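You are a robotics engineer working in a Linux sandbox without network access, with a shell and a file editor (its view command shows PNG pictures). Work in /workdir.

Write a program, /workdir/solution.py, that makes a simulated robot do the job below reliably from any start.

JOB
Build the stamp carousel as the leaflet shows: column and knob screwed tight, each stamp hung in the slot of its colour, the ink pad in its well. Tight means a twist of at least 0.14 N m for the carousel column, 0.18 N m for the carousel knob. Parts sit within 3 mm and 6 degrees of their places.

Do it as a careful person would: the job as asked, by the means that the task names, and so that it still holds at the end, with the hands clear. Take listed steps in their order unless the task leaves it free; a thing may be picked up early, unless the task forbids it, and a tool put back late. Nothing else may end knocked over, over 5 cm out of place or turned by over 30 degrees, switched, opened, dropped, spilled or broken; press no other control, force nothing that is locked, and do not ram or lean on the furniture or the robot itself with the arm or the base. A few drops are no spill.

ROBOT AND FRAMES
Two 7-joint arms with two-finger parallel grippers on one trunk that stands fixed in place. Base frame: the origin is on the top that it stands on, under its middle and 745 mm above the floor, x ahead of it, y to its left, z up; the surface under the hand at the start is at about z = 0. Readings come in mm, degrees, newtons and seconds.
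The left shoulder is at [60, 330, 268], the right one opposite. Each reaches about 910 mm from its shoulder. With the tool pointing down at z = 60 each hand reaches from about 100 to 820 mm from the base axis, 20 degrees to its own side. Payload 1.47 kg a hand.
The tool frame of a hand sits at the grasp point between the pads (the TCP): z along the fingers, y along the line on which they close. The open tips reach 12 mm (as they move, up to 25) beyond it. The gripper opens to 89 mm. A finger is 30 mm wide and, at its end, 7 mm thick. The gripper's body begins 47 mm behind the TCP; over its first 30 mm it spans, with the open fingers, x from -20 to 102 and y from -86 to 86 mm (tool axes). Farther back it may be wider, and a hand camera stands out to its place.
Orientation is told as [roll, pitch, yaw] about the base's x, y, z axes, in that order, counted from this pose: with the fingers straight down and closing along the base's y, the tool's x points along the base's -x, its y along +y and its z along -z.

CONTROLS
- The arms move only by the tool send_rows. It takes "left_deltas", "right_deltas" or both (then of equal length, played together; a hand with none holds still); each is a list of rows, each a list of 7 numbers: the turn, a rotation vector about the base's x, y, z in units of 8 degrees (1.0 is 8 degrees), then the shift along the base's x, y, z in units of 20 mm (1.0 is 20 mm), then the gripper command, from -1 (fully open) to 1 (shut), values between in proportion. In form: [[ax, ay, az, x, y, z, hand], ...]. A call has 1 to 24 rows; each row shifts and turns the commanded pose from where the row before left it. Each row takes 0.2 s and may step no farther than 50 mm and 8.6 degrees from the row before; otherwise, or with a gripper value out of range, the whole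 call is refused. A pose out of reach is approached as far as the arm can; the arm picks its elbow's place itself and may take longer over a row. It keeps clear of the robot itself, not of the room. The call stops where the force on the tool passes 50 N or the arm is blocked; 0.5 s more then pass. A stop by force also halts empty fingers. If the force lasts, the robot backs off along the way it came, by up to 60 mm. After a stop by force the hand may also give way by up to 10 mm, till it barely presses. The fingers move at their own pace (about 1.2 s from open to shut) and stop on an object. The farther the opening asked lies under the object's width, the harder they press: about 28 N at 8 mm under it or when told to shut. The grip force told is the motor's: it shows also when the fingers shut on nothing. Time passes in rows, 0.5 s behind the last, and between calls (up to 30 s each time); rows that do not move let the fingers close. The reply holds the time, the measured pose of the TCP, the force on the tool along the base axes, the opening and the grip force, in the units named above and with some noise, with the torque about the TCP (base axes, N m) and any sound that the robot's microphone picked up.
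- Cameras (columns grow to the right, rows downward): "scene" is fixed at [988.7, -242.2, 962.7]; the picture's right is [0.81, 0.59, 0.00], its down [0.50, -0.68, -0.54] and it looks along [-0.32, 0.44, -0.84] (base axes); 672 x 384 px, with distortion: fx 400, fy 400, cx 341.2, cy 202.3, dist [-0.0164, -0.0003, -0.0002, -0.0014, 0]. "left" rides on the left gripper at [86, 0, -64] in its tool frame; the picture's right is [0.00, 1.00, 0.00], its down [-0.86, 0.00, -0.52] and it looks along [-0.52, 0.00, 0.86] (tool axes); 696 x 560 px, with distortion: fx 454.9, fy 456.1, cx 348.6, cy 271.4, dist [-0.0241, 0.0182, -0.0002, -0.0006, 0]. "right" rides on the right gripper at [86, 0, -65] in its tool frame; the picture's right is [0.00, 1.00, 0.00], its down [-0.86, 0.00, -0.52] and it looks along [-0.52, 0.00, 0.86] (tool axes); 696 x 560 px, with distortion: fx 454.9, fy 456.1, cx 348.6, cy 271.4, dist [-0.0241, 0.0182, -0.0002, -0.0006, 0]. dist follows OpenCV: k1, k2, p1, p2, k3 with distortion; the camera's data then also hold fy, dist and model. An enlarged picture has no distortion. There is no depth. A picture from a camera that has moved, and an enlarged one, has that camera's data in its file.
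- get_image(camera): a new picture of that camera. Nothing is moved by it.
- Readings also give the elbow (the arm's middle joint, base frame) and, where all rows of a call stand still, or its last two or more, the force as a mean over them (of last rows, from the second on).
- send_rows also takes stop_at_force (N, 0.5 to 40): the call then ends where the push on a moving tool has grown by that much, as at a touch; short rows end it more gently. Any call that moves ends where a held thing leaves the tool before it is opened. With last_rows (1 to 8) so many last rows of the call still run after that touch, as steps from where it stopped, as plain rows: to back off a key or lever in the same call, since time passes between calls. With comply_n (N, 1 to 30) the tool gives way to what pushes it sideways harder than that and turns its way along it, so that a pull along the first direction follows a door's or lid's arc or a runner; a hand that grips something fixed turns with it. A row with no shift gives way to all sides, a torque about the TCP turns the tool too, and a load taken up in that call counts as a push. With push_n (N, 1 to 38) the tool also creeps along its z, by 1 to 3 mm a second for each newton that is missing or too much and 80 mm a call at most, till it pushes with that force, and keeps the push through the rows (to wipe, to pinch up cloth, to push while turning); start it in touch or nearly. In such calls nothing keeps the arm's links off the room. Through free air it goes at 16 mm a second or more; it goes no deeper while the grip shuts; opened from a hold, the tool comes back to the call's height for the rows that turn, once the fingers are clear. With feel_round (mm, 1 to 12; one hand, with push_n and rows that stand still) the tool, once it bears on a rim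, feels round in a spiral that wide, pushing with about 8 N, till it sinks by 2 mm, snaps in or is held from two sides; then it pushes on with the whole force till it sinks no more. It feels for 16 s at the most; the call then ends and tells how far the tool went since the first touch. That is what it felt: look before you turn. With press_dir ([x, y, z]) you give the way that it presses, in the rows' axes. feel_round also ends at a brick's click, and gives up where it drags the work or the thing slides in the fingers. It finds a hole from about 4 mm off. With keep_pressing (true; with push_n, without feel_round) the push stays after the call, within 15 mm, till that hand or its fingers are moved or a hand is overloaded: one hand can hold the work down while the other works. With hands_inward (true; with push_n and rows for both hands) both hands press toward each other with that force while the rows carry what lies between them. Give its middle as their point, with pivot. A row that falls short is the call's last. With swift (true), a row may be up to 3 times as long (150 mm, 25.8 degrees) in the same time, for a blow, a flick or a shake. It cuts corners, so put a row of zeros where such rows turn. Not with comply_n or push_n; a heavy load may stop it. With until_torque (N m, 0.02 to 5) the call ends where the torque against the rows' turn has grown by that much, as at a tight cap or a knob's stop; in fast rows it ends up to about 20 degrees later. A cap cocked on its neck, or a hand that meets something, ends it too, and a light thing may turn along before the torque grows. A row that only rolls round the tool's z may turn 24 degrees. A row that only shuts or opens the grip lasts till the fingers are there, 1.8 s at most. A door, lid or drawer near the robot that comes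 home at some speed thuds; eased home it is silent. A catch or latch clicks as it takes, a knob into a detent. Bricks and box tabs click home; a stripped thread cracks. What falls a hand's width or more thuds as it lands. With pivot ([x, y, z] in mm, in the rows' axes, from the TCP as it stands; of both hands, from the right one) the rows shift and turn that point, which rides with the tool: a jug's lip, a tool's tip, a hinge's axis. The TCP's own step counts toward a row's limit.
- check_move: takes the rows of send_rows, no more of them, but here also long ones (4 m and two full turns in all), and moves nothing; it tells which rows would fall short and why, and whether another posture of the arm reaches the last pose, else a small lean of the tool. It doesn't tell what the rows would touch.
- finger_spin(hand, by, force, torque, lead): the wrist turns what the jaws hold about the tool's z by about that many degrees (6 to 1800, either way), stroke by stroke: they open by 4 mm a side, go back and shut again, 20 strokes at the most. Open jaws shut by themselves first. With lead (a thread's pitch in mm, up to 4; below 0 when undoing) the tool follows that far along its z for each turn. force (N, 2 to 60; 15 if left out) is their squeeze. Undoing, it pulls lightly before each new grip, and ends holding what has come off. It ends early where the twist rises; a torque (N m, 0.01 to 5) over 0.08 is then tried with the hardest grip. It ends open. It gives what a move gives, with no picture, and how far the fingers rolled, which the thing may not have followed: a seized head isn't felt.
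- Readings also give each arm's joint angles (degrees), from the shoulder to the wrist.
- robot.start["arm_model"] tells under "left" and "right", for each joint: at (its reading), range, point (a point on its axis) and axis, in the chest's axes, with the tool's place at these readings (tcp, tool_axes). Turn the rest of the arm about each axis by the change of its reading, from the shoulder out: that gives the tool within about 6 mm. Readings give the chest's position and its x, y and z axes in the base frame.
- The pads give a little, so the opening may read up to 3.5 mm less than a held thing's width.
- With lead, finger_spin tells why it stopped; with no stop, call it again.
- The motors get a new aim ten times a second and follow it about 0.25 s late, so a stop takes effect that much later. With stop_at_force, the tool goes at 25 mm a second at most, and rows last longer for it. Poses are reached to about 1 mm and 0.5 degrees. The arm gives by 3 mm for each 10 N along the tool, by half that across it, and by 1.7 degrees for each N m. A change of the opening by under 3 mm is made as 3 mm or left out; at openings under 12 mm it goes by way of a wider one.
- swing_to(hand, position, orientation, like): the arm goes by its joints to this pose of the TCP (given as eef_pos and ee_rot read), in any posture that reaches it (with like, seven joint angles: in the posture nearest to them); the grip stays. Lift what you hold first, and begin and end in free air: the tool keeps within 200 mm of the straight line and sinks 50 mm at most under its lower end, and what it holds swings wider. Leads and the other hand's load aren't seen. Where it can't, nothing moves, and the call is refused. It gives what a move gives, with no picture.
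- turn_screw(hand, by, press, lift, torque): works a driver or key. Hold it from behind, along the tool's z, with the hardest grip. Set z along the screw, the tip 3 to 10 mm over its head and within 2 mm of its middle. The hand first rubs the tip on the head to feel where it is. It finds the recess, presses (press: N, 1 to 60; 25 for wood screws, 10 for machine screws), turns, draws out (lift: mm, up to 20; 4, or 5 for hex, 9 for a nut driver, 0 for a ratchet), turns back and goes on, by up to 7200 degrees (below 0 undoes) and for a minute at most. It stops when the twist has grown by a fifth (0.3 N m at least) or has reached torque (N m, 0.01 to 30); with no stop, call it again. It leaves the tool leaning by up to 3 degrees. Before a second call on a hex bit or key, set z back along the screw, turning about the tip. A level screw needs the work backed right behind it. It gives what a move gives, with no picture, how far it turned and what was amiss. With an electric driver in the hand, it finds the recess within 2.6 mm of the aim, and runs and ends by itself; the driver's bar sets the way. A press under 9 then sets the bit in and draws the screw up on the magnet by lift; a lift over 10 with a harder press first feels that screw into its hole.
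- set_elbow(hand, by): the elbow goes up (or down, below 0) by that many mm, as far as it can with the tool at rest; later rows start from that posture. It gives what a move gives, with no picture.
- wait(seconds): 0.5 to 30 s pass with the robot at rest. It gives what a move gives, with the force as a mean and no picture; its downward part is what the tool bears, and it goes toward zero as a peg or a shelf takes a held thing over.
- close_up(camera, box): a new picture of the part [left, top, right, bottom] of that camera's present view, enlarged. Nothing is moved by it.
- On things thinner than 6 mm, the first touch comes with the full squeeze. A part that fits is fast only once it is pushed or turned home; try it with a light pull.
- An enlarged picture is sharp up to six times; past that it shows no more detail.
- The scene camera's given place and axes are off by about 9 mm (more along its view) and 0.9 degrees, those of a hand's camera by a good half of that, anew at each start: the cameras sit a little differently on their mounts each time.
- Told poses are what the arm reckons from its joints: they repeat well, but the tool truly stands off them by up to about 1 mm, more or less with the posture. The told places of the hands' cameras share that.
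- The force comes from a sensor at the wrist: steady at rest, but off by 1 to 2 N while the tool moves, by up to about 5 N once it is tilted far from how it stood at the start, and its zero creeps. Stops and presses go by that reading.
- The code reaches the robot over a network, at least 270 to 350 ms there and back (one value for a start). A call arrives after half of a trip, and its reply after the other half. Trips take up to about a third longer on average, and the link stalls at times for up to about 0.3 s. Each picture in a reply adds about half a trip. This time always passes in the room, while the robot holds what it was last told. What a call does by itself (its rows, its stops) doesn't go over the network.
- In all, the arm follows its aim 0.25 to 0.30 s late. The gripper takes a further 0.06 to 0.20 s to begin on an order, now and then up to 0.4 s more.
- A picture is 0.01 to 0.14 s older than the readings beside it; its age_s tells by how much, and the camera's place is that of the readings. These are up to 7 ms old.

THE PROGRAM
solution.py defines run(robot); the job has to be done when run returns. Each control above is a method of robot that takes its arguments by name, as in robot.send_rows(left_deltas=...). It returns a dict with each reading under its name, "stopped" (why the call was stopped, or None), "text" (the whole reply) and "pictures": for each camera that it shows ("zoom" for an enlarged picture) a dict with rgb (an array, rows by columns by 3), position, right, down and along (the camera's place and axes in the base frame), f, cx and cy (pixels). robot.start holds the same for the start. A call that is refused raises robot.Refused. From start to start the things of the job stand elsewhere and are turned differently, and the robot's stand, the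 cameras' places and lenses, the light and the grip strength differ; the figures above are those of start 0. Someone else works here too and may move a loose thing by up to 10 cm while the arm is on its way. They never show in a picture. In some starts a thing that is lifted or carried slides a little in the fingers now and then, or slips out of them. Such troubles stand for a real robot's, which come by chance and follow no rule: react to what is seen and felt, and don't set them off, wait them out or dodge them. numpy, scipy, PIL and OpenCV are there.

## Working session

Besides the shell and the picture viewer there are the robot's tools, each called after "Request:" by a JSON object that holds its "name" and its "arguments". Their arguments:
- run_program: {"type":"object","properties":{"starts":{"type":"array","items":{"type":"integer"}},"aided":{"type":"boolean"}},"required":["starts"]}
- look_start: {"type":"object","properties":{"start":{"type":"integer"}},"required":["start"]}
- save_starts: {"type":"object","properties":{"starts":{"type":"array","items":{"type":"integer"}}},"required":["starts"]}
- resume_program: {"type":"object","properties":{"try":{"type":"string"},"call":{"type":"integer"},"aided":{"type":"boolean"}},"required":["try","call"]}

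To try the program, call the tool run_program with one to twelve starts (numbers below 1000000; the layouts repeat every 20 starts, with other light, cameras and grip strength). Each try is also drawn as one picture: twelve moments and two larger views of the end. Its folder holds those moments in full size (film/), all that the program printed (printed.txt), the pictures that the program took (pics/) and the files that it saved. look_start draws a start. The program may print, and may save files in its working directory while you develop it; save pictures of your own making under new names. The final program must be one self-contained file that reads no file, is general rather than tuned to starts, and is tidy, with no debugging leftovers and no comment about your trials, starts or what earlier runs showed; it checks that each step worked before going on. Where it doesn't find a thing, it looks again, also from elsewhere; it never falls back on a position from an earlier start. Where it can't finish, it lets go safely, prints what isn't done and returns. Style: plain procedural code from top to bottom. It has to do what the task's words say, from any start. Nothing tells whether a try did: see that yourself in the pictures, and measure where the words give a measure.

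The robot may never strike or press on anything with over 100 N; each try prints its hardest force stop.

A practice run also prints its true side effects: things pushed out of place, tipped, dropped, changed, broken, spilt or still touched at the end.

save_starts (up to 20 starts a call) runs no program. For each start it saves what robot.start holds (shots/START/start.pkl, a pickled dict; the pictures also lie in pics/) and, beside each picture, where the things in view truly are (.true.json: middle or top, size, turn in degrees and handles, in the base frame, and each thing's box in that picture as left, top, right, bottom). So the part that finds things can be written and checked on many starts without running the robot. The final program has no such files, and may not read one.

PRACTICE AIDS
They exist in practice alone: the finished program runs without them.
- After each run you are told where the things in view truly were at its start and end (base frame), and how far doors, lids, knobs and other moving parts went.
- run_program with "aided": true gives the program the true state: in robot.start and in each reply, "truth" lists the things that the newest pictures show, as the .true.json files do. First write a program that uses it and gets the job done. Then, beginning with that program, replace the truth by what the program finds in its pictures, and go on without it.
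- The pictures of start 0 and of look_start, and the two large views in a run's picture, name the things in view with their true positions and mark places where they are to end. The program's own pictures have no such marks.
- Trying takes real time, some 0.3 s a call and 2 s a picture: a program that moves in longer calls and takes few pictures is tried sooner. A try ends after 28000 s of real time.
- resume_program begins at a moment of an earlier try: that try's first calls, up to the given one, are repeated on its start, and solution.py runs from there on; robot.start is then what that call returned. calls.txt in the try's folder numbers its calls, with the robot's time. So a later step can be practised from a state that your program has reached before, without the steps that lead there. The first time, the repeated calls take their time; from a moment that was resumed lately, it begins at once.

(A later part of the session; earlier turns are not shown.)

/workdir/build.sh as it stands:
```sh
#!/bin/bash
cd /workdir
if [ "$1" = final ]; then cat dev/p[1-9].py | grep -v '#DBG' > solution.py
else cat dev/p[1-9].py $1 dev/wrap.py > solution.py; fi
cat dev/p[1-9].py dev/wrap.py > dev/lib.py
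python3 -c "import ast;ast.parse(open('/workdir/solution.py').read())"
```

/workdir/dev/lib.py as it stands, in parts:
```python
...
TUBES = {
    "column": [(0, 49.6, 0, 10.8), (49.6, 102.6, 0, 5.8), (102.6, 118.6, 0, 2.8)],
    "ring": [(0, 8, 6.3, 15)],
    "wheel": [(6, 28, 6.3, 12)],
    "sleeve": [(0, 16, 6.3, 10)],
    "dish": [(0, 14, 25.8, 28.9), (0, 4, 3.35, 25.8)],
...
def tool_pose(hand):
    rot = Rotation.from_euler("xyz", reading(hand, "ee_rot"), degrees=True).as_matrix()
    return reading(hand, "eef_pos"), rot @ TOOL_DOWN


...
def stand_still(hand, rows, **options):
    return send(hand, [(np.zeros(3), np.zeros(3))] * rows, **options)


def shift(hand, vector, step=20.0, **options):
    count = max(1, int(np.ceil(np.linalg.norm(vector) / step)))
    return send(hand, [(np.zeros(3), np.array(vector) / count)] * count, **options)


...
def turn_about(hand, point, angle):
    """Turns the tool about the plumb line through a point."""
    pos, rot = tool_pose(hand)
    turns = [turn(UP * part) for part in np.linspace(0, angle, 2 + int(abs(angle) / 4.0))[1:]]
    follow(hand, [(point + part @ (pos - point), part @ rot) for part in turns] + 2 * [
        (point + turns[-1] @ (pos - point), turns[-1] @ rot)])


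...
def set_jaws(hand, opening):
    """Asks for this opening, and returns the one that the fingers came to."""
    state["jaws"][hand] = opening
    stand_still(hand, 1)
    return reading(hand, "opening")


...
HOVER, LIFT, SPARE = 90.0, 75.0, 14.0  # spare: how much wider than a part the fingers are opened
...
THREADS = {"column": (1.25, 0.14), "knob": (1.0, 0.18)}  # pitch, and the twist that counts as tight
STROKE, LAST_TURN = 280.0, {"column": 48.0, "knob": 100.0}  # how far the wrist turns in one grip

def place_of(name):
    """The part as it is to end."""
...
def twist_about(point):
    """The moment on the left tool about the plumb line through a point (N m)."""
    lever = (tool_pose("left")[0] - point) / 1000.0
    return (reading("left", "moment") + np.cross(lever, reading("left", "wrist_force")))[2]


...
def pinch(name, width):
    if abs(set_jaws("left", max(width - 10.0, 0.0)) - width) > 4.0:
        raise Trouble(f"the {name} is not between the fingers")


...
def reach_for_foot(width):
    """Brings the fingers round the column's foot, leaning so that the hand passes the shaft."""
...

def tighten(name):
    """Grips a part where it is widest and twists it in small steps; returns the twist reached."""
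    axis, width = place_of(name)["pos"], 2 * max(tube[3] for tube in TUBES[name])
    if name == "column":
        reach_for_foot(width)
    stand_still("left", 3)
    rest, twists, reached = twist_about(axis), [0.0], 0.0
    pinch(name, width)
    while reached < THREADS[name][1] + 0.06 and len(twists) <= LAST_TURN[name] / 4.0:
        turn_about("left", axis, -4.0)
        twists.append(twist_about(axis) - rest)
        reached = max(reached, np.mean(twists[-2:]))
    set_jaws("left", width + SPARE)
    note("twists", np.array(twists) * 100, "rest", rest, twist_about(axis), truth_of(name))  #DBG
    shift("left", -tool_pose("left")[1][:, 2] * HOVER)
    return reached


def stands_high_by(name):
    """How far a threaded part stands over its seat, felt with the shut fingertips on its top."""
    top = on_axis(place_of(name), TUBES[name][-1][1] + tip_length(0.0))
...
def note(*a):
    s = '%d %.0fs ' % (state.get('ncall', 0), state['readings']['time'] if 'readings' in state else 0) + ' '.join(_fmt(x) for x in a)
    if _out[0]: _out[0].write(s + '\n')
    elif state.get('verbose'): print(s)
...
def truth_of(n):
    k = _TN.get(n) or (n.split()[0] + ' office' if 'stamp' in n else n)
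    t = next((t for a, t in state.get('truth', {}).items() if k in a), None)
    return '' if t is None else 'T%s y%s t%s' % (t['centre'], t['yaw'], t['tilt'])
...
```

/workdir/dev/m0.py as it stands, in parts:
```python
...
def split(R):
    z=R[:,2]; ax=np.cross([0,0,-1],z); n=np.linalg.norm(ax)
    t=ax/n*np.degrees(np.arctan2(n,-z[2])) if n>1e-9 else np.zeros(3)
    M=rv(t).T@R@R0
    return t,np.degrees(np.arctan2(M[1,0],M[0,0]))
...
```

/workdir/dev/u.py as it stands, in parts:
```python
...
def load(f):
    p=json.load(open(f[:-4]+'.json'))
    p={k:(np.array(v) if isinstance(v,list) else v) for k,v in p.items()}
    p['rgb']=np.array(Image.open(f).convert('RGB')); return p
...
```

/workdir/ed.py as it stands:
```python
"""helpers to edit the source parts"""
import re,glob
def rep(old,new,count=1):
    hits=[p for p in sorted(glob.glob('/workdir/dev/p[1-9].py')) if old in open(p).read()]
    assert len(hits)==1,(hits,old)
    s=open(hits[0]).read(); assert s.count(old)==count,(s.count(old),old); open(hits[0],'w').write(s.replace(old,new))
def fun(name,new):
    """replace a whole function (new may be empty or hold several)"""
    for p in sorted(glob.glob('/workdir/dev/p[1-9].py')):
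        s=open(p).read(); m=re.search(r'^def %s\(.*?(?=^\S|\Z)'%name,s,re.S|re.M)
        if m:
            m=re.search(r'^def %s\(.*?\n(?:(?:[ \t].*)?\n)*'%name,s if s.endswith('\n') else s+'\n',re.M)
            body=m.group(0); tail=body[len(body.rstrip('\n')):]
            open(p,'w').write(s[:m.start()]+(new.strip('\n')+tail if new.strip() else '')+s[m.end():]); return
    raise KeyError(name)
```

```bash
cd /workdir && ./build.sh final; md5sum solution.py; cat runs/052_start1009/out.txt | cut -c1-260
```

```text
579424ca16e6671bfb7ab794ef861130  solution.py
246 608s start -0.02 [T[553.0, 213.0, 141.0] y73.0 t0 T[553.0, 213.0, 78.0] y51.0 t0 T[553.0, 214.0, 90.0] y76.0 t0]
249 611s step 1 0.00 0.00 27.90 19.40 T[553.0, 213.0, 141.0] y69.0 t0
251 613s step 2 1.00 1.00 27.90 19.10 T[553.0, 213.0, 141.0] y65.0 t0
253 616s step 3 1.98 1.98 27.90 18.70 T[553.0, 213.0, 141.0] y61.0 t0
255 618s step 4 2.99 2.99 27.90 18.90 T[553.0, 213.0, 141.0] y57.0 t0
257 620s step 5 4.99 4.99 27.90 19.30 T[553.0, 213.0, 141.0] y53.0 t0
259 622s step 6 1.00 1.00 27.90 19.40 T[553.0, 213.0, 141.0] y49.0 t0
261 624s step 7 14.00 14.00 27.90 19.50 T[553.0, 213.0, 141.0] y45.0 t0
263 626s step 8 14.99 14.99 27.90 18.50 T[553.0, 213.0, 141.0] y43.0 t0
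265 628s step 9 16.00 16.00 27.50 18.80 T[553.0, 213.0, 141.0] y41.0 t0
267 630s step 10 15.03 15.03 27.50 18.90 T[553.0, 213.0, 141.0] y39.0 t0
269 632s step 11 17.04 17.04 27.50 18.50 T[553.0, 213.0, 141.0] y38.0 t0
271 634s step 12 17.08 17.08 27.50 19.00 T[553.0, 213.0, 141.0] y35.0 t0
273 636s step 13 20.85 20.85 27.50 18.90 T[553.0, 213.0, 141.0] y33.0 t0
275 638s step 14 18.01 18.01 27.90 18.30 T[553.0, 213.0, 141.0] y32.0 t0
277 640s step 15 15.03 15.03 27.90 19.40 T[553.0, 213.0, 141.0] y32.0 t0
279 643s step 16 13.00 13.00 27.50 18.70 T[553.0, 213.0, 141.0] y32.0 t0
281 645s step 17 18.05 18.05 27.50 19.20 T[553.0, 213.0, 141.0] y32.0 t0
283 647s step 18 18.00 18.00 27.50 19.70 T[553.0, 213.0, 141.0] y31.0 t0
285 649s step 19 14.91 14.91 27.90 18.90 T[553.0, 213.0, 141.0] y31.0 t0
287 651s step 20 14.02 14.02 27.90 18.00 T[553.0, 213.0, 141.0] y31.0 t0
289 653s step 21 18.02 18.02 27.50 19.20 T[553.0, 213.0, 141.0] y31.0 t0
291 655s step 22 18.02 18.02 27.50 18.70 T[553.0, 213.0, 141.0] y30.0 t0
293 657s step 23 18.03 18.03 27.50 19.10 T[553.0, 213.0, 141.0] y30.0 t0
295 659s step 24 17.95 17.95 27.90 19.00 T[553.0, 213.0, 141.0] y30.0 t0
297 662s step 25 16.01 16.01 27.90 18.30 T[553.0, 213.0, 141.0] y30.0 t0
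300 665s open -0.03 [T[553.0, 213.0, 141.0] y30.0 t0 T[553.0, 213.0, 78.0] y41.0 t0 T[553.0, 214.0, 90.0] y67.0 t0]
301 679s    >> finger_spin fingers rolled: 1.0 | strokes: 2 | stopped: the twist at the wrist rose to the torque asked for
302 679s spin 0.25 [T[553.0, 213.0, 141.0] y31.0 t0 T[553.0, 213.0, 78.0] y43.0 t0 T[553.0, 214.0, 90.0] y68.0 t0]
303 689s    >> finger_spin fingers rolled: 60.0 | strokes: 1
304 689s spin 0.35 [T[553.0, 213.0, 141.0] y29.0 t0 T[553.0, 213.0, 78.0] y41.0 t0 T[553.0, 214.0, 90.0] y67.0 t0]
309 695s back 1 -14.01 T[553.0, 213.0, 141.0] y29.0 t0
311 697s back 2 -16.96 T[553.0, 213.0, 141.0] y29.0 t0
313 699s back 3 -18.97 T[553.0, 213.0, 141.0] y30.0 t0
315 701s back 4 -16.96 T[553.0, 213.0, 141.0] y32.0 t0
317 703s back 5 -18.96 T[553.0, 213.0, 141.0] y34.0 t0
319 704s back 6 -21.97 T[553.0, 213.0, 141.0] y37.0 t0
321 706s back 7 -17.97 T[553.0, 213.0, 141.0] y40.0 t0
323 708s back 8 -11.98 T[553.0, 213.0, 141.0] y43.0 t0
325 710s back 9 -10.97 T[553.0, 213.0, 141.0] y46.0 t0
327 712s back 10 -8.97 T[553.0, 213.0, 141.0] y49.0 t0
329 714s back 11 -6.97 T[553.0, 213.0, 141.0] y52.0 t0
331 716s back 12 -4.97 T[553.0, 213.0, 141.0] y56.0 t0
333 719s real 288.14 cpu 1.25
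```

```bash
cd /workdir; cat > dev/t75.py <<'E'
import pickle,glob,os,re,sys,numpy as np
w=lambda a:(a+180)%360-180
for d in sorted(sum([glob.glob('/workdir/runs/%s_start*'%r) for r in sys.argv[1:]],[])):
    if not os.path.exists(d+'/log.pkl'): continue
    t=open(d+'/out.txt').read(); W=re.findall(r'^(\d+) \S+ twists \[([^\]]+)\] rest (\S+) (\S+)',t,re.M)
    if len(W)<2: continue
    L=pickle.load(open(d+'/log.pkl','rb')); Y={'column':[], 'knob':[]}
    for i,(name,k,rd,tr,p) in enumerate(L['log']):
        for x in tr or []:
            for n in Y:
                if n in x['name']: Y[n].append((i+1,x['yaw'],x['centre'][2]))
    if not Y['column']: continue
    S=[int(x) for x in re.findall(r'^(\d+) \S+ stroke',t,re.M)]; a,b=int(W[0][0]),int(W[-1][0]); s2=[s for s in S if s>a+30][0]
    bef=lambda n,c:([y for y in Y[n] if y[0]<c-1] or [(0,np.nan)])[-1][1]; aft=lambda n,c:([y for y in Y[n] if y[0]>=c] or [(0,np.nan)])[0][1]
    pk=lambda s:(lambda a:(a[1:]+a[:-1]).max()/2)(np.array(s.split(),float))
    c0,c1,c2=bef('column',S[0]-2),aft('column',a),aft('column',b); k0,k1=bef('knob',s2-2),aft('knob',b)
    g=np.median(np.array(re.findall(r'gripped \S+(?: stamp)? \S+ \S+ (\S+)',t),float))
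    print(os.path.basename(d)[-3:],'grip %.0f'%g,'n%d'%len(W),'col excess %3.0f'%w(c0-c1),'read %.0f in %d'%(pk(W[0][1]),len(W[0][1].split())-1),'| then %3.0f'%w(c0-c2),'knob excess %3.0f'%w(k0-k1-(c1-c2)),'read %.0f in %d'%(pk(W[-1][1]),len(W[-1][1].split())-1))
E
python3 dev/t75.py 031 032
```

```text
102 grip 28 n2 col excess  -5 read 19 in 12 | then   0 knob excess  10 read 21 in 25
103 grip 28 n2 col excess  -8 read 20 in 9 | then  -1 knob excess   9 read 25 in 16
107 grip 28 n2 col excess  -7 read 17 in 12 | then   0 knob excess   7 read 25 in 14
117 grip 28 n2 col excess  -6 read 26 in 5 | then   0 knob excess  11 read 29 in 15
214 grip 28 n2 col excess  -2 read 18 in 12 | then   0 knob excess  10 read 26 in 12
220 grip 23 n2 col excess  -4 read 20 in 7 | then   0 knob excess  12 read 23 in 25
232 grip 28 n2 col excess   0 read 20 in 12 | then   0 knob excess  10 read 25 in 10
236 grip 28 n2 col excess  -6 read 22 in 6 | then   0 knob excess  11 read 26 in 12
251 grip 28 n2 col excess  -8 read 23 in 5 | then   0 knob excess  11 read 24 in 15
113 grip 28 n2 col excess  -4 read 23 in 6 | then   0 knob excess  14 read 24 in 21
220 grip 23 n2 col excess  -7 read 21 in 7 | then   0 knob excess  12 read 25 in 20
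251 grip 28 n2 col excess  -6 read 20 in 6 | then   0 knob excess   9 read 25 in 11
301 grip 22 n2 col excess  -9 read 16 in 12 | then   0 knob excess   8 read 21 in 25
304 grip 28 n2 col excess -11 read 21 in 5 | then   0 knob excess  12 read 24 in 25
305 grip 28 n2 col excess -12 read 23 in 6 | then   0 knob excess   8 read 24 in 24
308 grip 28 n2 col excess -13 read 22 in 11 | then   0 knob excess  11 read 26 in 14
310 grip 28 n2 col excess  -8 read 20 in 10 | then   0 knob excess  10 read 25 in 22
315 grip 28 n2 col excess  -6 read 20 in 6 | then   0 knob excess  11 read 24 in 16
318 grip 28 n2 col excess  -8 read 18 in 12 | then   0 knob excess   9 read 20 in 25
```

```bash
cd /workdir && python3 - <<'E'
from ed import *
fun('tighten','''def tighten(name):
    """Grips a part where it is widest and twists it in small steps; returns the twist reached.

    As the readings waver, a twist counts only if it is ample or if several more steps have followed it.
    """
    axis, width = place_of(name)["pos"], 2 * max(tube[3] for tube in TUBES[name])
    if name == "column":
        reach_for_foot(width)
    stand_still("left", 3)
    rest, twists = twist_about(axis), [0.0]
    pinch(name, width)
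    while np.mean(twists[-2:]) < AMPLE_TWIST and len(twists) <= LAST_TURN[name] / 4.0:
        turn_about("left", axis, -4.0)
        twists.append(twist_about(axis) - rest)
    set_jaws("left", width + SPARE)
    note("twists", np.array(twists) * 100, "rest", rest, twist_about(axis), truth_of(name))  #DBG
    shift("left", -tool_pose("left")[1][:, 2] * HOVER)
    means = np.convolve(twists, [0.5, 0.5], "valid")
    return means[-1] if means[-1] >= AMPLE_TWIST else means[:-4].max(initial=0.0)
''')
rep('''STROKE, LAST_TURN =''','''AMPLE_TWIST = 0.27  # no thread is twisted harder than this; the fingers often slip before
STROKE, LAST_TURN =''')
E
cat > dev/t76.py <<'E'
import pickle,glob,os,numpy as np,re
R=[]
for d in sorted(glob.glob('/workdir/runs/0[345][0-9]_start*')):
    if not os.path.exists(d+'/log.pkl'): continue
    L=pickle.load(open(d+'/log.pkl','rb')); t=open(d+'/out.txt').read()
    for i,(name,k,rd,tr,p) in enumerate(L['log']):
        if name=='send_rows' and rd.get('stopped') and 'held' in rd['stopped'] and i in L['snaps']:
            st,th=pickle.loads(L['snaps'][i]); h=st.get('held')
            if not h or h['kind'] in('wheel','pad','dish'): continue
            p1=np.array(rd[h['hand']+'_eef_pos']); p0=np.array(L['log'][i-1][2][h['hand']+'_eef_pos'])
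            m=[m for m in re.finditer(r'^(\d+) \S+ seen <%s \[([^\]]+)\]'%h['name'],t,re.M) if int(m[1])>i]
            if m: R.append((h['kind'],p1[2],np.linalg.norm((p1-p0)[:2]),np.linalg.norm(np.array(m[0][2].split(),float)[:2]-p1[:2])))
for kind in (('stamp',),('ring','sleeve','knob','column')):
  for lo,hi in ((0,155),(155,185),(185,230),(230,400)):
    print(kind,lo,hi,sorted(int(r[3]) for r in R if r[0] in kind and lo<=r[1]<hi))
E
python3 dev/t76.py
```

```text
('stamp',) 0 155 [0, 1, 3, 5, 14, 22, 28, 31, 36, 37, 40, 46, 50, 50, 52, 52, 53, 53, 53, 56, 58, 93, 118]
('stamp',) 155 185 [34, 35, 52, 53, 58, 64, 83, 96, 138, 142]
('stamp',) 185 230 [13, 16, 19, 45, 46, 49, 53, 53, 54, 69, 71, 75, 77, 79, 95, 97]
('stamp',) 230 400 [9, 52, 57, 59, 67, 68, 91, 94, 97]
('ring', 'sleeve', 'knob', 'column') 0 155 [0, 0, 2, 2, 3, 4, 9, 9, 25]
('ring', 'sleeve', 'knob', 'column') 155 185 [10, 29, 512]
('ring', 'sleeve', 'knob', 'column') 185 230 [10, 20, 28, 62, 64, 73, 79, 85, 93]
('ring', 'sleeve', 'knob', 'column') 230 400 []
```

```bash
cd /workdir && md5sum solution.py bak050/solution_final.py && grep -n "AMPLE_TWIST\|LAST_TURN" dev/*.py | head && sed -n '/^def tighten/,/^def /p' dev/p6.py && cat build.sh && cat dev/t75.py
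```

```text
579424ca16e6671bfb7ab794ef861130  solution.py
579424ca16e6671bfb7ab794ef861130  bak050/solution_final.py
dev/lib.py:1493:STROKE, LAST_TURN = 280.0, {"column": 48.0, "knob": 100.0}  # how far the wrist turns in one grip
dev/lib.py:1879:        for option in (rot, turn(-UP * LAST_TURN["column"]) @ rot)))
dev/lib.py:1891:    while reached < THREADS[name][1] + 0.06 and len(twists) <= LAST_TURN[name] / 4.0:
dev/lib_old.py:1463:STROKE, LAST_TURN = 280.0, {"column": 48.0, "knob": 100.0}  # how far the wrist turns in one grip
dev/lib_old.py:1844:        for option in (rot, turn(-UP * LAST_TURN["column"]) @ rot)))
dev/lib_old.py:1856:    while reached < THREADS[name][1] + 0.06 and len(twists) <= LAST_TURN[name] / 4.0:
dev/p6.py:14:AMPLE_TWIST = 0.27  # no thread is twisted harder than this; the fingers often slip before
dev/p6.py:15:STROKE, LAST_TURN = 280.0, {"column": 48.0, "knob": 100.0}  # how far the wrist turns in one grip
dev/p6.py:401:        for option in (rot, turn(-UP * LAST_TURN["column"]) @ rot)))
dev/p6.py:416:    while np.mean(twists[-2:]) < AMPLE_TWIST and len(twists) <= LAST_TURN[name] / 4.0:
def tighten(name):
    """Grips a part where it is widest and twists it in small steps; returns the twist reached.

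    As the readings waver, a twist counts only if it is ample or if several more steps have followed it.
    """
    axis, width = place_of(name)["pos"], 2 * max(tube[3] for tube in TUBES[name])
    if name == "column":
        reach_for_foot(width)
    stand_still("left", 3)
    rest, twists = twist_about(axis), [0.0]
    pinch(name, width)
    while np.mean(twists[-2:]) < AMPLE_TWIST and len(twists) <= LAST_TURN[name] / 4.0:
        turn_about("left", axis, -4.0)
        twists.append(twist_about(axis) - rest)
    set_jaws("left", width + SPARE)
    note("twists", np.array(twists) * 100, "rest", rest, twist_about(axis), truth_of(name))  #DBG
    shift("left", -tool_pose("left")[1][:, 2] * HOVER)
    means = np.convolve(twists, [0.5, 0.5], "valid")
    return means[-1] if means[-1] >= AMPLE_TWIST else means[:-4].max(initial=0.0)


def stands_high_by(name):
#!/bin/bash
cd /workdir
if [ "$1" = final ]; then cat dev/p[1-9].py | grep -v '#DBG' > solution.py
else cat dev/p[1-9].py $1 dev/wrap.py > solution.py; fi
cat dev/p[1-9].py dev/wrap.py > dev/lib.py
python3 -c "import ast;ast.parse(open('/workdir/solution.py').read())"
import pickle,glob,os,re,sys,numpy as np
w=lambda a:(a+180)%360-180
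for d in sorted(sum([glob.glob('/workdir/runs/%s_start*'%r) for r in sys.argv[1:]],[])):
    if not os.path.exists(d+'/log.pkl'): continue
    t=open(d+'/out.txt').read(); W=re.findall(r'^(\d+) \S+ twists \[([^\]]+)\] rest (\S+) (\S+)',t,re.M)
    if len(W)<2: continue
    L=pickle.load(open(d+'/log.pkl','rb')); Y={'column':[], 'knob':[]}
    for i,(name,k,rd,tr,p) in enumerate(L['log']):
        for x in tr or []:
            for n in Y:
                if n in x['name']: Y[n].append((i+1,x['yaw'],x['centre'][2]))
    if not Y['column']: continue
    S=[int(x) for x in re.findall(r'^(\d+) \S+ stroke',t,re.M)]; a,b=int(W[0][0]),int(W[-1][0]); s2=[s for s in S if s>a+30][0]
    bef=lambda n,c:([y for y in Y[n] if y[0]<c-1] or [(0,np.nan)])[-1][1]; aft=lambda n,c:([y for y in Y[n] if y[0]>=c] or [(0,np.nan)])[0][1]
    pk=lambda s:(lambda a:(a[1:]+a[:-1]).max()/2)(np.array(s.split(),float))
    c0,c1,c2=bef('column',S[0]-2),aft('column',a),aft('column',b); k0,k1=bef('knob',s2-2),aft('knob',b)
    g=np.median(np.array(re.findall(r'gripped \S+(?: stamp)? \S+ \S+ (\S+)',t),float))
    print(os.path.basename(d)[-3:],'grip %.0f'%g,'n%d'%len(W),'col excess %3.0f'%w(c0-c1),'read %.0f in %d'%(pk(W[0][1]),len(W[0][1].split())-1),'| then %3.0f'%w(c0-c2),'knob excess %3.0f'%w(k0-k1-(c1-c2)),'read %.0f in %d'%(pk(W[-1][1]),len(W[-1][1].split())-1))
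```

```bash
cd /workdir && ./build.sh && diff <(cat dev/p[1-9].py | grep -v '#DBG') bak050/solution_final.py; cat sm.sh
```

```text
1478d1477
< AMPLE_TWIST = 0.27  # no thread is twisted harder than this; the fingers often slip before
1860,1863c1859
<     """Grips a part where it is widest and twists it in small steps; returns the twist reached.
< 
<     As the readings waver, a twist counts only if it is ample or if several more steps have followed it.
<     """
---
>     """Grips a part where it is widest and twists it in small steps; returns the twist reached."""
1868c1864
<     rest, twists = twist_about(axis), [0.0]
---
>     rest, twists, reached = twist_about(axis), [0.0], 0.0
1870c1866
<     while np.mean(twists[-2:]) < AMPLE_TWIST and len(twists) <= LAST_TURN[name] / 4.0:
---
>     while reached < THREADS[name][1] + 0.06 and len(twists) <= LAST_TURN[name] / 4.0:
1872a1869
>         reached = max(reached, np.mean(twists[-2:]))
1875,1876c1872
<     means = np.convolve(twists, [0.5, 0.5], "valid")
<     return means[-1] if means[-1] >= AMPLE_TWIST else means[:-4].max(initial=0.0)
---
>     return reached
#!/bin/bash
# sm.sh RUNNO : troubles and oddities of all starts of a run
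for d in runs/$1_start*; do echo "== $(basename $d) $(tail -1 $d/out.txt | cut -c1-60)"; grep -E "TROUBLE|CRASH|leant|heard|Error|missed" $d/out.txt | sed 's/; the commanded pose is now the measured one//; s/ stamp//g; s/   >> send_rows//; s/stopped in row//' | cut -c1-110 | head -${2:-12}; done
```

Request:
{"name": "run_program", "arguments": {"starts": [1009,1101,1103,1105,1106,1108], "aided": true}}

```text
start 1009: the program ran to its end; ended at 1069 s after 492 calls; force stops 0; side effects: none; picture: runs/053_start1009/film.png
truly, at the start (base frame, mm): stamp carousel base middle [563.0, 257.0, 16.0], turned 77.0 degrees; bearing ring middle [590.0, 20.0, 21.0], turned 0.0 degrees; red office stamp middle [531.0, 561.0, 38.0], turned 55.0 degrees; orange office stamp middle [492.0, 617.0, 38.0], turned 97.0 degrees; yellow office stamp middle [405.0, 645.0, 38.0], turned 166.0 degrees; green office stamp middle [639.0, 528.0, 38.0], turned 36.0 degrees; teal office stamp middle [694.0, 715.0, 30.0], turned -137.0 degrees; blue office stamp middle [713.0, 605.0, 30.0], turned 144.0 degrees; purple office stamp middle [456.0, 510.0, 38.0], turned 147.0 degrees; pink office stamp middle [393.0, 487.0, 38.0], turned 67.0 degrees; slotted wheel middle [475.0, -174.0, 22.0], turned -156.0 degrees; spacer sleeve middle [557.0, -27.0, 16.0], turned -164.0 degrees; clip dish middle [713.0, -196.0, 11.0], turned 176.0 degrees; blue ink pad tin middle [506.0, 698.0, 15.0], turned 22.0 degrees; carousel column middle [435.0, 20.0, 67.0], turned 0.0 degrees; carousel knob middle [619.0, -91.0, 24.0], turned 21.0 degrees
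truly, at the end (base frame, mm): stamp carousel base middle [563.0, 257.0, 16.0], turned 77.0 degrees; red office stamp middle [608.0, 203.0, 73.0], turned 14.0 degrees; orange office stamp middle [600.0, 246.0, 73.0], turned 102.0 degrees; yellow office stamp middle [564.0, 271.0, 73.0], turned -159.0 degrees; green office stamp middle [520.0, 261.0, 73.0], turned -34.0 degrees; teal office stamp middle [497.0, 225.0, 73.0], turned -179.0 degrees; blue office stamp middle [504.0, 182.0, 73.0], turned 145.0 degrees; purple office stamp middle [541.0, 157.0, 73.0], turned 16.0 degrees; pink office stamp middle [585.0, 166.0, 73.0], turned -20.0 degrees; slotted wheel middle [553.0, 214.0, 90.0], turned 79.0 degrees; clip dish middle [553.0, 213.0, 128.0], turned -129.0 degrees; blue ink pad tin middle [603.0, 334.0, 22.0], turned 77.0 degrees; carousel knob middle [553.0, 213.0, 141.0], turned 9.0 degrees; stamp board middle [540.0, 555.0, 4.0], turned 90.0 degrees; stamp carousel leaflet middle [261.0, 235.0, 133.0], turned 92.0 degrees; yellow t-shirt middle [229.0, 674.0, 30.0], its own corners (two of the hem, then the upper outer ends) [[247.0, 771.0, 6.0], [305.0, 621.0, 7.0], [265.0, 631.0, 6.0], [185.0, 754.0, 9.0]], the middle of its top edge [222.0, 646.0, 8.0], 22% lying open
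The carousel is built.

start 1101: the program ran to its end; ended at 1239 s after 576 calls; force stops 0; side effects: none; picture: runs/053_start1101/film.png
truly, at the start (base frame, mm): stamp carousel base middle [551.0, 239.0, 16.0], turned -112.0 degrees; bearing ring middle [590.0, 20.0, 21.0], turned 0.0 degrees; red office stamp middle [647.0, 710.0, 30.0], turned -154.0 degrees; orange office stamp middle [580.0, 534.0, 38.0], turned 9.0 degrees; yellow office stamp middle [546.0, 467.0, 38.0], turned 179.0 degrees; green office stamp middle [648.0, 546.0, 38.0], turned -55.0 degrees; teal office stamp middle [442.0, 528.0, 38.0], turned -84.0 degrees; blue office stamp middle [558.0, 732.0, 13.0], turned 1.0 degrees; purple office stamp middle [591.0, 611.0, 38.0], turned 78.0 degrees; pink office stamp middle [744.0, 573.0, 13.0], turned 106.0 degrees; slotted wheel middle [484.0, -109.0, 22.0], turned 15.0 degrees; spacer sleeve middle [510.0, 20.0, 16.0], turned 0.0 degrees; clip dish middle [657.0, -47.0, 15.0], turned -173.0 degrees; blue ink pad tin middle [426.0, 652.0, 18.0], turned 153.0 degrees; carousel column middle [435.0, 20.0, 67.0], turned 0.0 degrees; carousel knob middle [715.0, -147.0, 16.0], turned -106.0 degrees
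truly, at the end (base frame, mm): stamp carousel base middle [551.0, 240.0, 16.0], turned -112.0 degrees; red office stamp middle [513.0, 302.0, 73.0], turned 153.0 degrees; orange office stamp middle [515.0, 258.0, 73.0], turned 17.0 degrees; yellow office stamp middle [546.0, 228.0, 73.0], turned -144.0 degrees; green office stamp middle [591.0, 227.0, 73.0], turned -137.0 degrees; teal office stamp middle [621.0, 260.0, 73.0], turned -143.0 degrees; blue office stamp middle [620.0, 305.0, 73.0], turned -123.0 degrees; purple office stamp middle [589.0, 335.0, 73.0], turned 147.0 degrees; pink office stamp middle [545.0, 334.0, 73.0], turned -116.0 degrees; slotted wheel middle [568.0, 281.0, 90.0], turned -111.0 degrees; clip dish middle [567.0, 281.0, 128.0], turned -160.0 degrees; blue ink pad tin middle [500.0, 169.0, 22.0], turned 68.0 degrees; carousel knob middle [568.0, 281.0, 141.0], turned 156.0 degrees; stamp board middle [540.0, 555.0, 4.0], turned 90.0 degrees; stamp carousel leaflet middle [266.0, 238.0, 133.0], turned 88.0 degrees; yellow t-shirt middle [229.0, 674.0, 30.0], its own corners (two of the hem, then the upper outer ends) [[247.0, 771.0, 6.0], [305.0, 621.0, 7.0], [265.0, 631.0, 6.0], [185.0, 754.0, 9.0]], the middle of its top edge [222.0, 646.0, 8.0], 22% lying open
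teal stamp: stopped in row 9 (left hand): the held thing left the tool; the commanded pose is now the measured one
The carousel is built.

start 1103: the program ran to its end; ended at 1531 s after 655 calls; force stops 0; side effects: none; picture: runs/053_start1103/film.png
truly, at the start (base frame, mm): stamp carousel base middle [599.0, 270.0, 16.0], turned -81.0 degrees; bearing ring middle [574.0, 25.0, 21.0], turned 6.0 degrees; red office stamp middle [564.0, 706.0, 30.0], turned -142.0 degrees; orange office stamp middle [629.0, 722.0, 13.0], turned 1.0 degrees; yellow office stamp middle [631.0, 627.0, 38.0], turned -118.0 degrees; green office stamp middle [710.0, 658.0, 30.0], turned -120.0 degrees; teal office stamp middle [474.0, 731.0, 13.0], turned -173.0 degrees; blue office stamp middle [521.0, 493.0, 38.0], turned -139.0 degrees; purple office stamp middle [487.0, 595.0, 38.0], turned 119.0 degrees; pink office stamp middle [628.0, 513.0, 38.0], turned -140.0 degrees; slotted wheel middle [482.0, -195.0, 22.0], turned -149.0 degrees; spacer sleeve middle [495.0, 17.0, 16.0], turned 6.0 degrees; clip dish middle [671.0, -143.0, 15.0], turned 101.0 degrees; blue ink pad tin middle [413.0, 587.0, 18.0], turned 173.0 degrees; carousel column middle [420.0, 9.0, 67.0], turned 6.0 degrees; carousel knob middle [678.0, -63.0, 24.0], turned 22.0 degrees
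truly, at the end (base frame, mm): stamp carousel base middle [599.0, 270.0, 16.0], turned -81.0 degrees; red office stamp middle [535.0, 307.0, 73.0], turned -137.0 degrees; orange office stamp middle [558.0, 268.0, 73.0], turned -153.0 degrees; yellow office stamp middle [600.0, 258.0, 73.0], turned 115.0 degrees; green office stamp middle [638.0, 280.0, 73.0], turned -6.0 degrees; teal office stamp middle [649.0, 323.0, 73.0], turned -18.0 degrees; blue office stamp middle [626.0, 360.0, 73.0], turned -100.0 degrees; purple office stamp middle [584.0, 373.0, 73.0], turned 6.0 degrees; pink office stamp middle [546.0, 350.0, 73.0], turned 166.0 degrees; slotted wheel middle [592.0, 315.0, 90.0], turned -82.0 degrees; clip dish middle [592.0, 315.0, 128.0], turned -113.0 degrees; blue ink pad tin middle [593.0, 184.0, 22.0], turned 99.0 degrees; carousel knob middle [592.0, 315.0, 141.0], turned 41.0 degrees; stamp board middle [540.0, 555.0, 4.0], turned 90.0 degrees; stamp carousel leaflet middle [255.0, 254.0, 133.0], turned 90.0 degrees; yellow t-shirt middle [229.0, 674.0, 30.0], its own corners (two of the hem, then the upper outer ends) [[247.0, 771.0, 6.0], [305.0, 621.0, 7.0], [265.0, 631.0, 6.0], [185.0, 754.0, 9.0]], the middle of its top edge [222.0, 646.0, 8.0], 22% lying open
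pad: stopped in row 1 (left hand): the held thing left the tool; the commanded pose is now the measured one
pad: the hands cannot get at the pad
pad: the hands cannot get at the pad
pad: the hands cannot get at the pad
pad: the hands cannot get at the pad
pad: the hands cannot get at the pad
pad: the hands cannot get at the pad
The carousel is built.

start 1105: the program ran to its end; ended at 1235 s after 564 calls; force stops 0; side effects: none; picture: runs/053_start1105/film.png
truly, at the start (base frame, mm): stamp carousel base middle [512.0, 271.0, 16.0], turned -105.0 degrees; bearing ring middle [590.0, 20.0, 21.0], turned 0.0 degrees; red office stamp middle [712.0, 626.0, 30.0], turned -52.0 degrees; orange office stamp middle [539.0, 735.0, 13.0], turned 6.0 degrees; yellow office stamp middle [744.0, 570.0, 13.0], turned -105.0 degrees; green office stamp middle [483.0, 647.0, 38.0], turned -99.0 degrees; teal office stamp middle [598.0, 712.0, 30.0], turned 10.0 degrees; blue office stamp middle [470.0, 475.0, 38.0], turned -64.0 degrees; purple office stamp middle [416.0, 658.0, 38.0], turned 138.0 degrees; pink office stamp middle [598.0, 503.0, 38.0], turned 128.0 degrees; slotted wheel middle [492.0, -186.0, 22.0], turned 84.0 degrees; spacer sleeve middle [631.0, -43.0, 16.0], turned 42.0 degrees; clip dish middle [709.0, -149.0, 12.0], turned 29.0 degrees; blue ink pad tin middle [480.0, 555.0, 18.0], turned -164.0 degrees; carousel column middle [435.0, 20.0, 67.0], turned 0.0 degrees; carousel knob middle [718.0, -59.0, 16.0], turned 40.0 degrees
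truly, at the end (base frame, mm): stamp carousel base middle [512.0, 272.0, 16.0], turned -105.0 degrees; red office stamp middle [468.0, 329.0, 73.0], turned -94.0 degrees; orange office stamp middle [474.0, 285.0, 73.0], turned 145.0 degrees; yellow office stamp middle [509.0, 260.0, 73.0], turned 19.0 degrees; green office stamp middle [554.0, 266.0, 73.0], turned 112.0 degrees; teal office stamp middle [581.0, 301.0, 73.0], turned -33.0 degrees; blue office stamp middle [575.0, 346.0, 73.0], turned -48.0 degrees; purple office stamp middle [539.0, 371.0, 73.0], turned -161.0 degrees; pink office stamp middle [494.0, 365.0, 73.0], turned 55.0 degrees; slotted wheel middle [524.0, 315.0, 90.0], turned -104.0 degrees; clip dish middle [524.0, 316.0, 128.0], turned 29.0 degrees; blue ink pad tin middle [472.0, 195.0, 22.0], turned 75.0 degrees; carousel knob middle [524.0, 315.0, 141.0], turned 79.0 degrees; stamp board middle [540.0, 555.0, 4.0], turned 90.0 degrees; stamp carousel leaflet middle [259.0, 255.0, 133.0], turned 86.0 degrees; yellow t-shirt middle [229.0, 674.0, 30.0], its own corners (two of the hem, then the upper outer ends) [[247.0, 771.0, 6.0], [305.0, 621.0, 7.0], [265.0, 631.0, 6.0], [185.0, 754.0, 9.0]], the middle of its top edge [222.0, 646.0, 8.0], 22% lying open
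The carousel is built.

start 1106: the program ran to its end; ended at 1238 s after 575 calls; force stops 0; side effects: none; picture: runs/053_start1106/film.png
truly, at the start (base frame, mm): stamp carousel base middle [555.0, 242.0, 16.0], turned -87.0 degrees; bearing ring middle [590.0, 20.0, 21.0], turned 0.0 degrees; red office stamp middle [750.0, 477.0, 13.0], turned 71.0 degrees; orange office stamp middle [696.0, 712.0, 30.0], turned -167.0 degrees; yellow office stamp middle [530.0, 712.0, 30.0], turned 25.0 degrees; green office stamp middle [711.0, 660.0, 30.0], turned -67.0 degrees; teal office stamp middle [505.0, 608.0, 38.0], turned 48.0 degrees; blue office stamp middle [439.0, 532.0, 38.0], turned -62.0 degrees; purple office stamp middle [681.0, 554.0, 38.0], turned -140.0 degrees; pink office stamp middle [556.0, 644.0, 38.0], turned 104.0 degrees; slotted wheel middle [472.0, -103.0, 22.0], turned 100.0 degrees; spacer sleeve middle [634.0, 9.0, 16.0], turned -34.0 degrees; clip dish middle [660.0, -129.0, 15.0], turned 173.0 degrees; blue ink pad tin middle [581.0, 466.0, 18.0], turned -171.0 degrees; carousel column middle [435.0, 20.0, 67.0], turned 0.0 degrees; carousel knob middle [592.0, -59.0, 24.0], turned -94.0 degrees
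truly, at the end (base frame, mm): stamp carousel base middle [554.0, 242.0, 16.0], turned -87.0 degrees; red office stamp middle [494.0, 285.0, 73.0], turned 112.0 degrees; orange office stamp middle [513.0, 244.0, 73.0], turned -135.0 degrees; yellow office stamp middle [555.0, 229.0, 73.0], turned -107.0 degrees; green office stamp middle [595.0, 248.0, 73.0], turned -7.0 degrees; teal office stamp middle [611.0, 289.0, 73.0], turned -129.0 degrees; blue office stamp middle [592.0, 330.0, 73.0], turned -43.0 degrees; purple office stamp middle [550.0, 345.0, 73.0], turned -63.0 degrees; pink office stamp middle [511.0, 326.0, 73.0], turned -13.0 degrees; slotted wheel middle [552.0, 287.0, 90.0], turned -88.0 degrees; clip dish middle [551.0, 287.0, 128.0], turned -129.0 degrees; blue ink pad tin middle [539.0, 156.0, 22.0], turned 94.0 degrees; carousel knob middle [552.0, 287.0, 141.0], turned -95.0 degrees; stamp board middle [540.0, 555.0, 4.0], turned 90.0 degrees; stamp carousel leaflet middle [258.0, 235.0, 133.0], turned 95.0 degrees; yellow t-shirt middle [229.0, 674.0, 30.0], its own corners (two of the hem, then the upper outer ends) [[247.0, 771.0, 6.0], [305.0, 621.0, 7.0], [265.0, 631.0, 6.0], [185.0, 754.0, 9.0]], the middle of its top edge [222.0, 646.0, 8.0], 22% lying open
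sleeve: the sleeve slipped out of the fingers
teal stamp: stopped in row 6 (left hand): the held thing left the tool; the commanded pose is now the measured one
The carousel is built.

start 1108: the program ran to its end; ended at 1492 s after 667 calls; force stops 0; side effects: none; picture: runs/053_start1108/film.png
truly, at the start (base frame, mm): stamp carousel base middle [615.0, 214.0, 16.0], turned -15.0 degrees; bearing ring middle [590.0, 20.0, 21.0], turned 0.0 degrees; red office stamp middle [512.0, 626.0, 38.0], turned -95.0 degrees; orange office stamp middle [626.0, 599.0, 38.0], turned -144.0 degrees; yellow office stamp middle [427.0, 490.0, 38.0], turned 14.0 degrees; green office stamp middle [636.0, 536.0, 38.0], turned -115.0 degrees; teal office stamp middle [412.0, 543.0, 38.0], turned 1.0 degrees; blue office stamp middle [520.0, 544.0, 38.0], turned -133.0 degrees; purple office stamp middle [733.0, 504.0, 13.0], turned 102.0 degrees; pink office stamp middle [528.0, 746.0, 13.0], turned -10.0 degrees; slotted wheel middle [475.0, -176.0, 22.0], turned -97.0 degrees; spacer sleeve middle [638.0, -29.0, 16.0], turned 72.0 degrees; clip dish middle [629.0, -86.0, 15.0], turned 91.0 degrees; blue ink pad tin middle [718.0, 633.0, 14.0], turned -164.0 degrees; carousel column middle [435.0, 20.0, 67.0], turned 0.0 degrees; carousel knob middle [686.0, -69.0, 24.0], turned 5.0 degrees
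truly, at the end (base frame, mm): stamp carousel base middle [615.0, 214.0, 16.0], turned -15.0 degrees; red office stamp middle [555.0, 170.0, 73.0], turned 129.0 degrees; orange office stamp middle [599.0, 175.0, 73.0], turned 125.0 degrees; yellow office stamp middle [627.0, 209.0, 73.0], turned -73.0 degrees; green office stamp middle [623.0, 254.0, 73.0], turned -176.0 degrees; teal office stamp middle [589.0, 280.0, 73.0], turned -17.0 degrees; blue office stamp middle [545.0, 278.0, 73.0], turned -51.0 degrees; purple office stamp middle [516.0, 243.0, 73.0], turned 85.0 degrees; pink office stamp middle [520.0, 199.0, 73.0], turned 46.0 degrees; slotted wheel middle [571.0, 226.0, 90.0], turned -17.0 degrees; clip dish middle [571.0, 226.0, 128.0], turned 104.0 degrees; blue ink pad tin middle [691.0, 173.0, 22.0], turned 165.0 degrees; carousel knob middle [571.0, 226.0, 141.0], turned -45.0 degrees; stamp board middle [531.0, 565.0, 4.0], turned 86.0 degrees; stamp carousel leaflet middle [272.0, 248.0, 133.0], turned 89.0 degrees; yellow t-shirt middle [229.0, 674.0, 30.0], its own corners (two of the hem, then the upper outer ends) [[247.0, 771.0, 6.0], [305.0, 621.0, 7.0], [265.0, 631.0, 6.0], [185.0, 754.0, 9.0]], the middle of its top edge [222.0, 646.0, 8.0], 22% lying open
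sleeve: the fingers did not get hold of the sleeve
teal stamp: the teal stamp slipped out of the fingers
teal stamp: stopped in row 3 (left hand): the arm was blocked (upper arm on something outside); the commanded pose is now the measured one
blue stamp: stopped in row 9 (left hand): the held thing left the tool; the commanded pose is now the measured one
red stamp: the red stamp is not seen in its place
purple stamp: the purple stamp slipped out of the fingers
The carousel is built.
```

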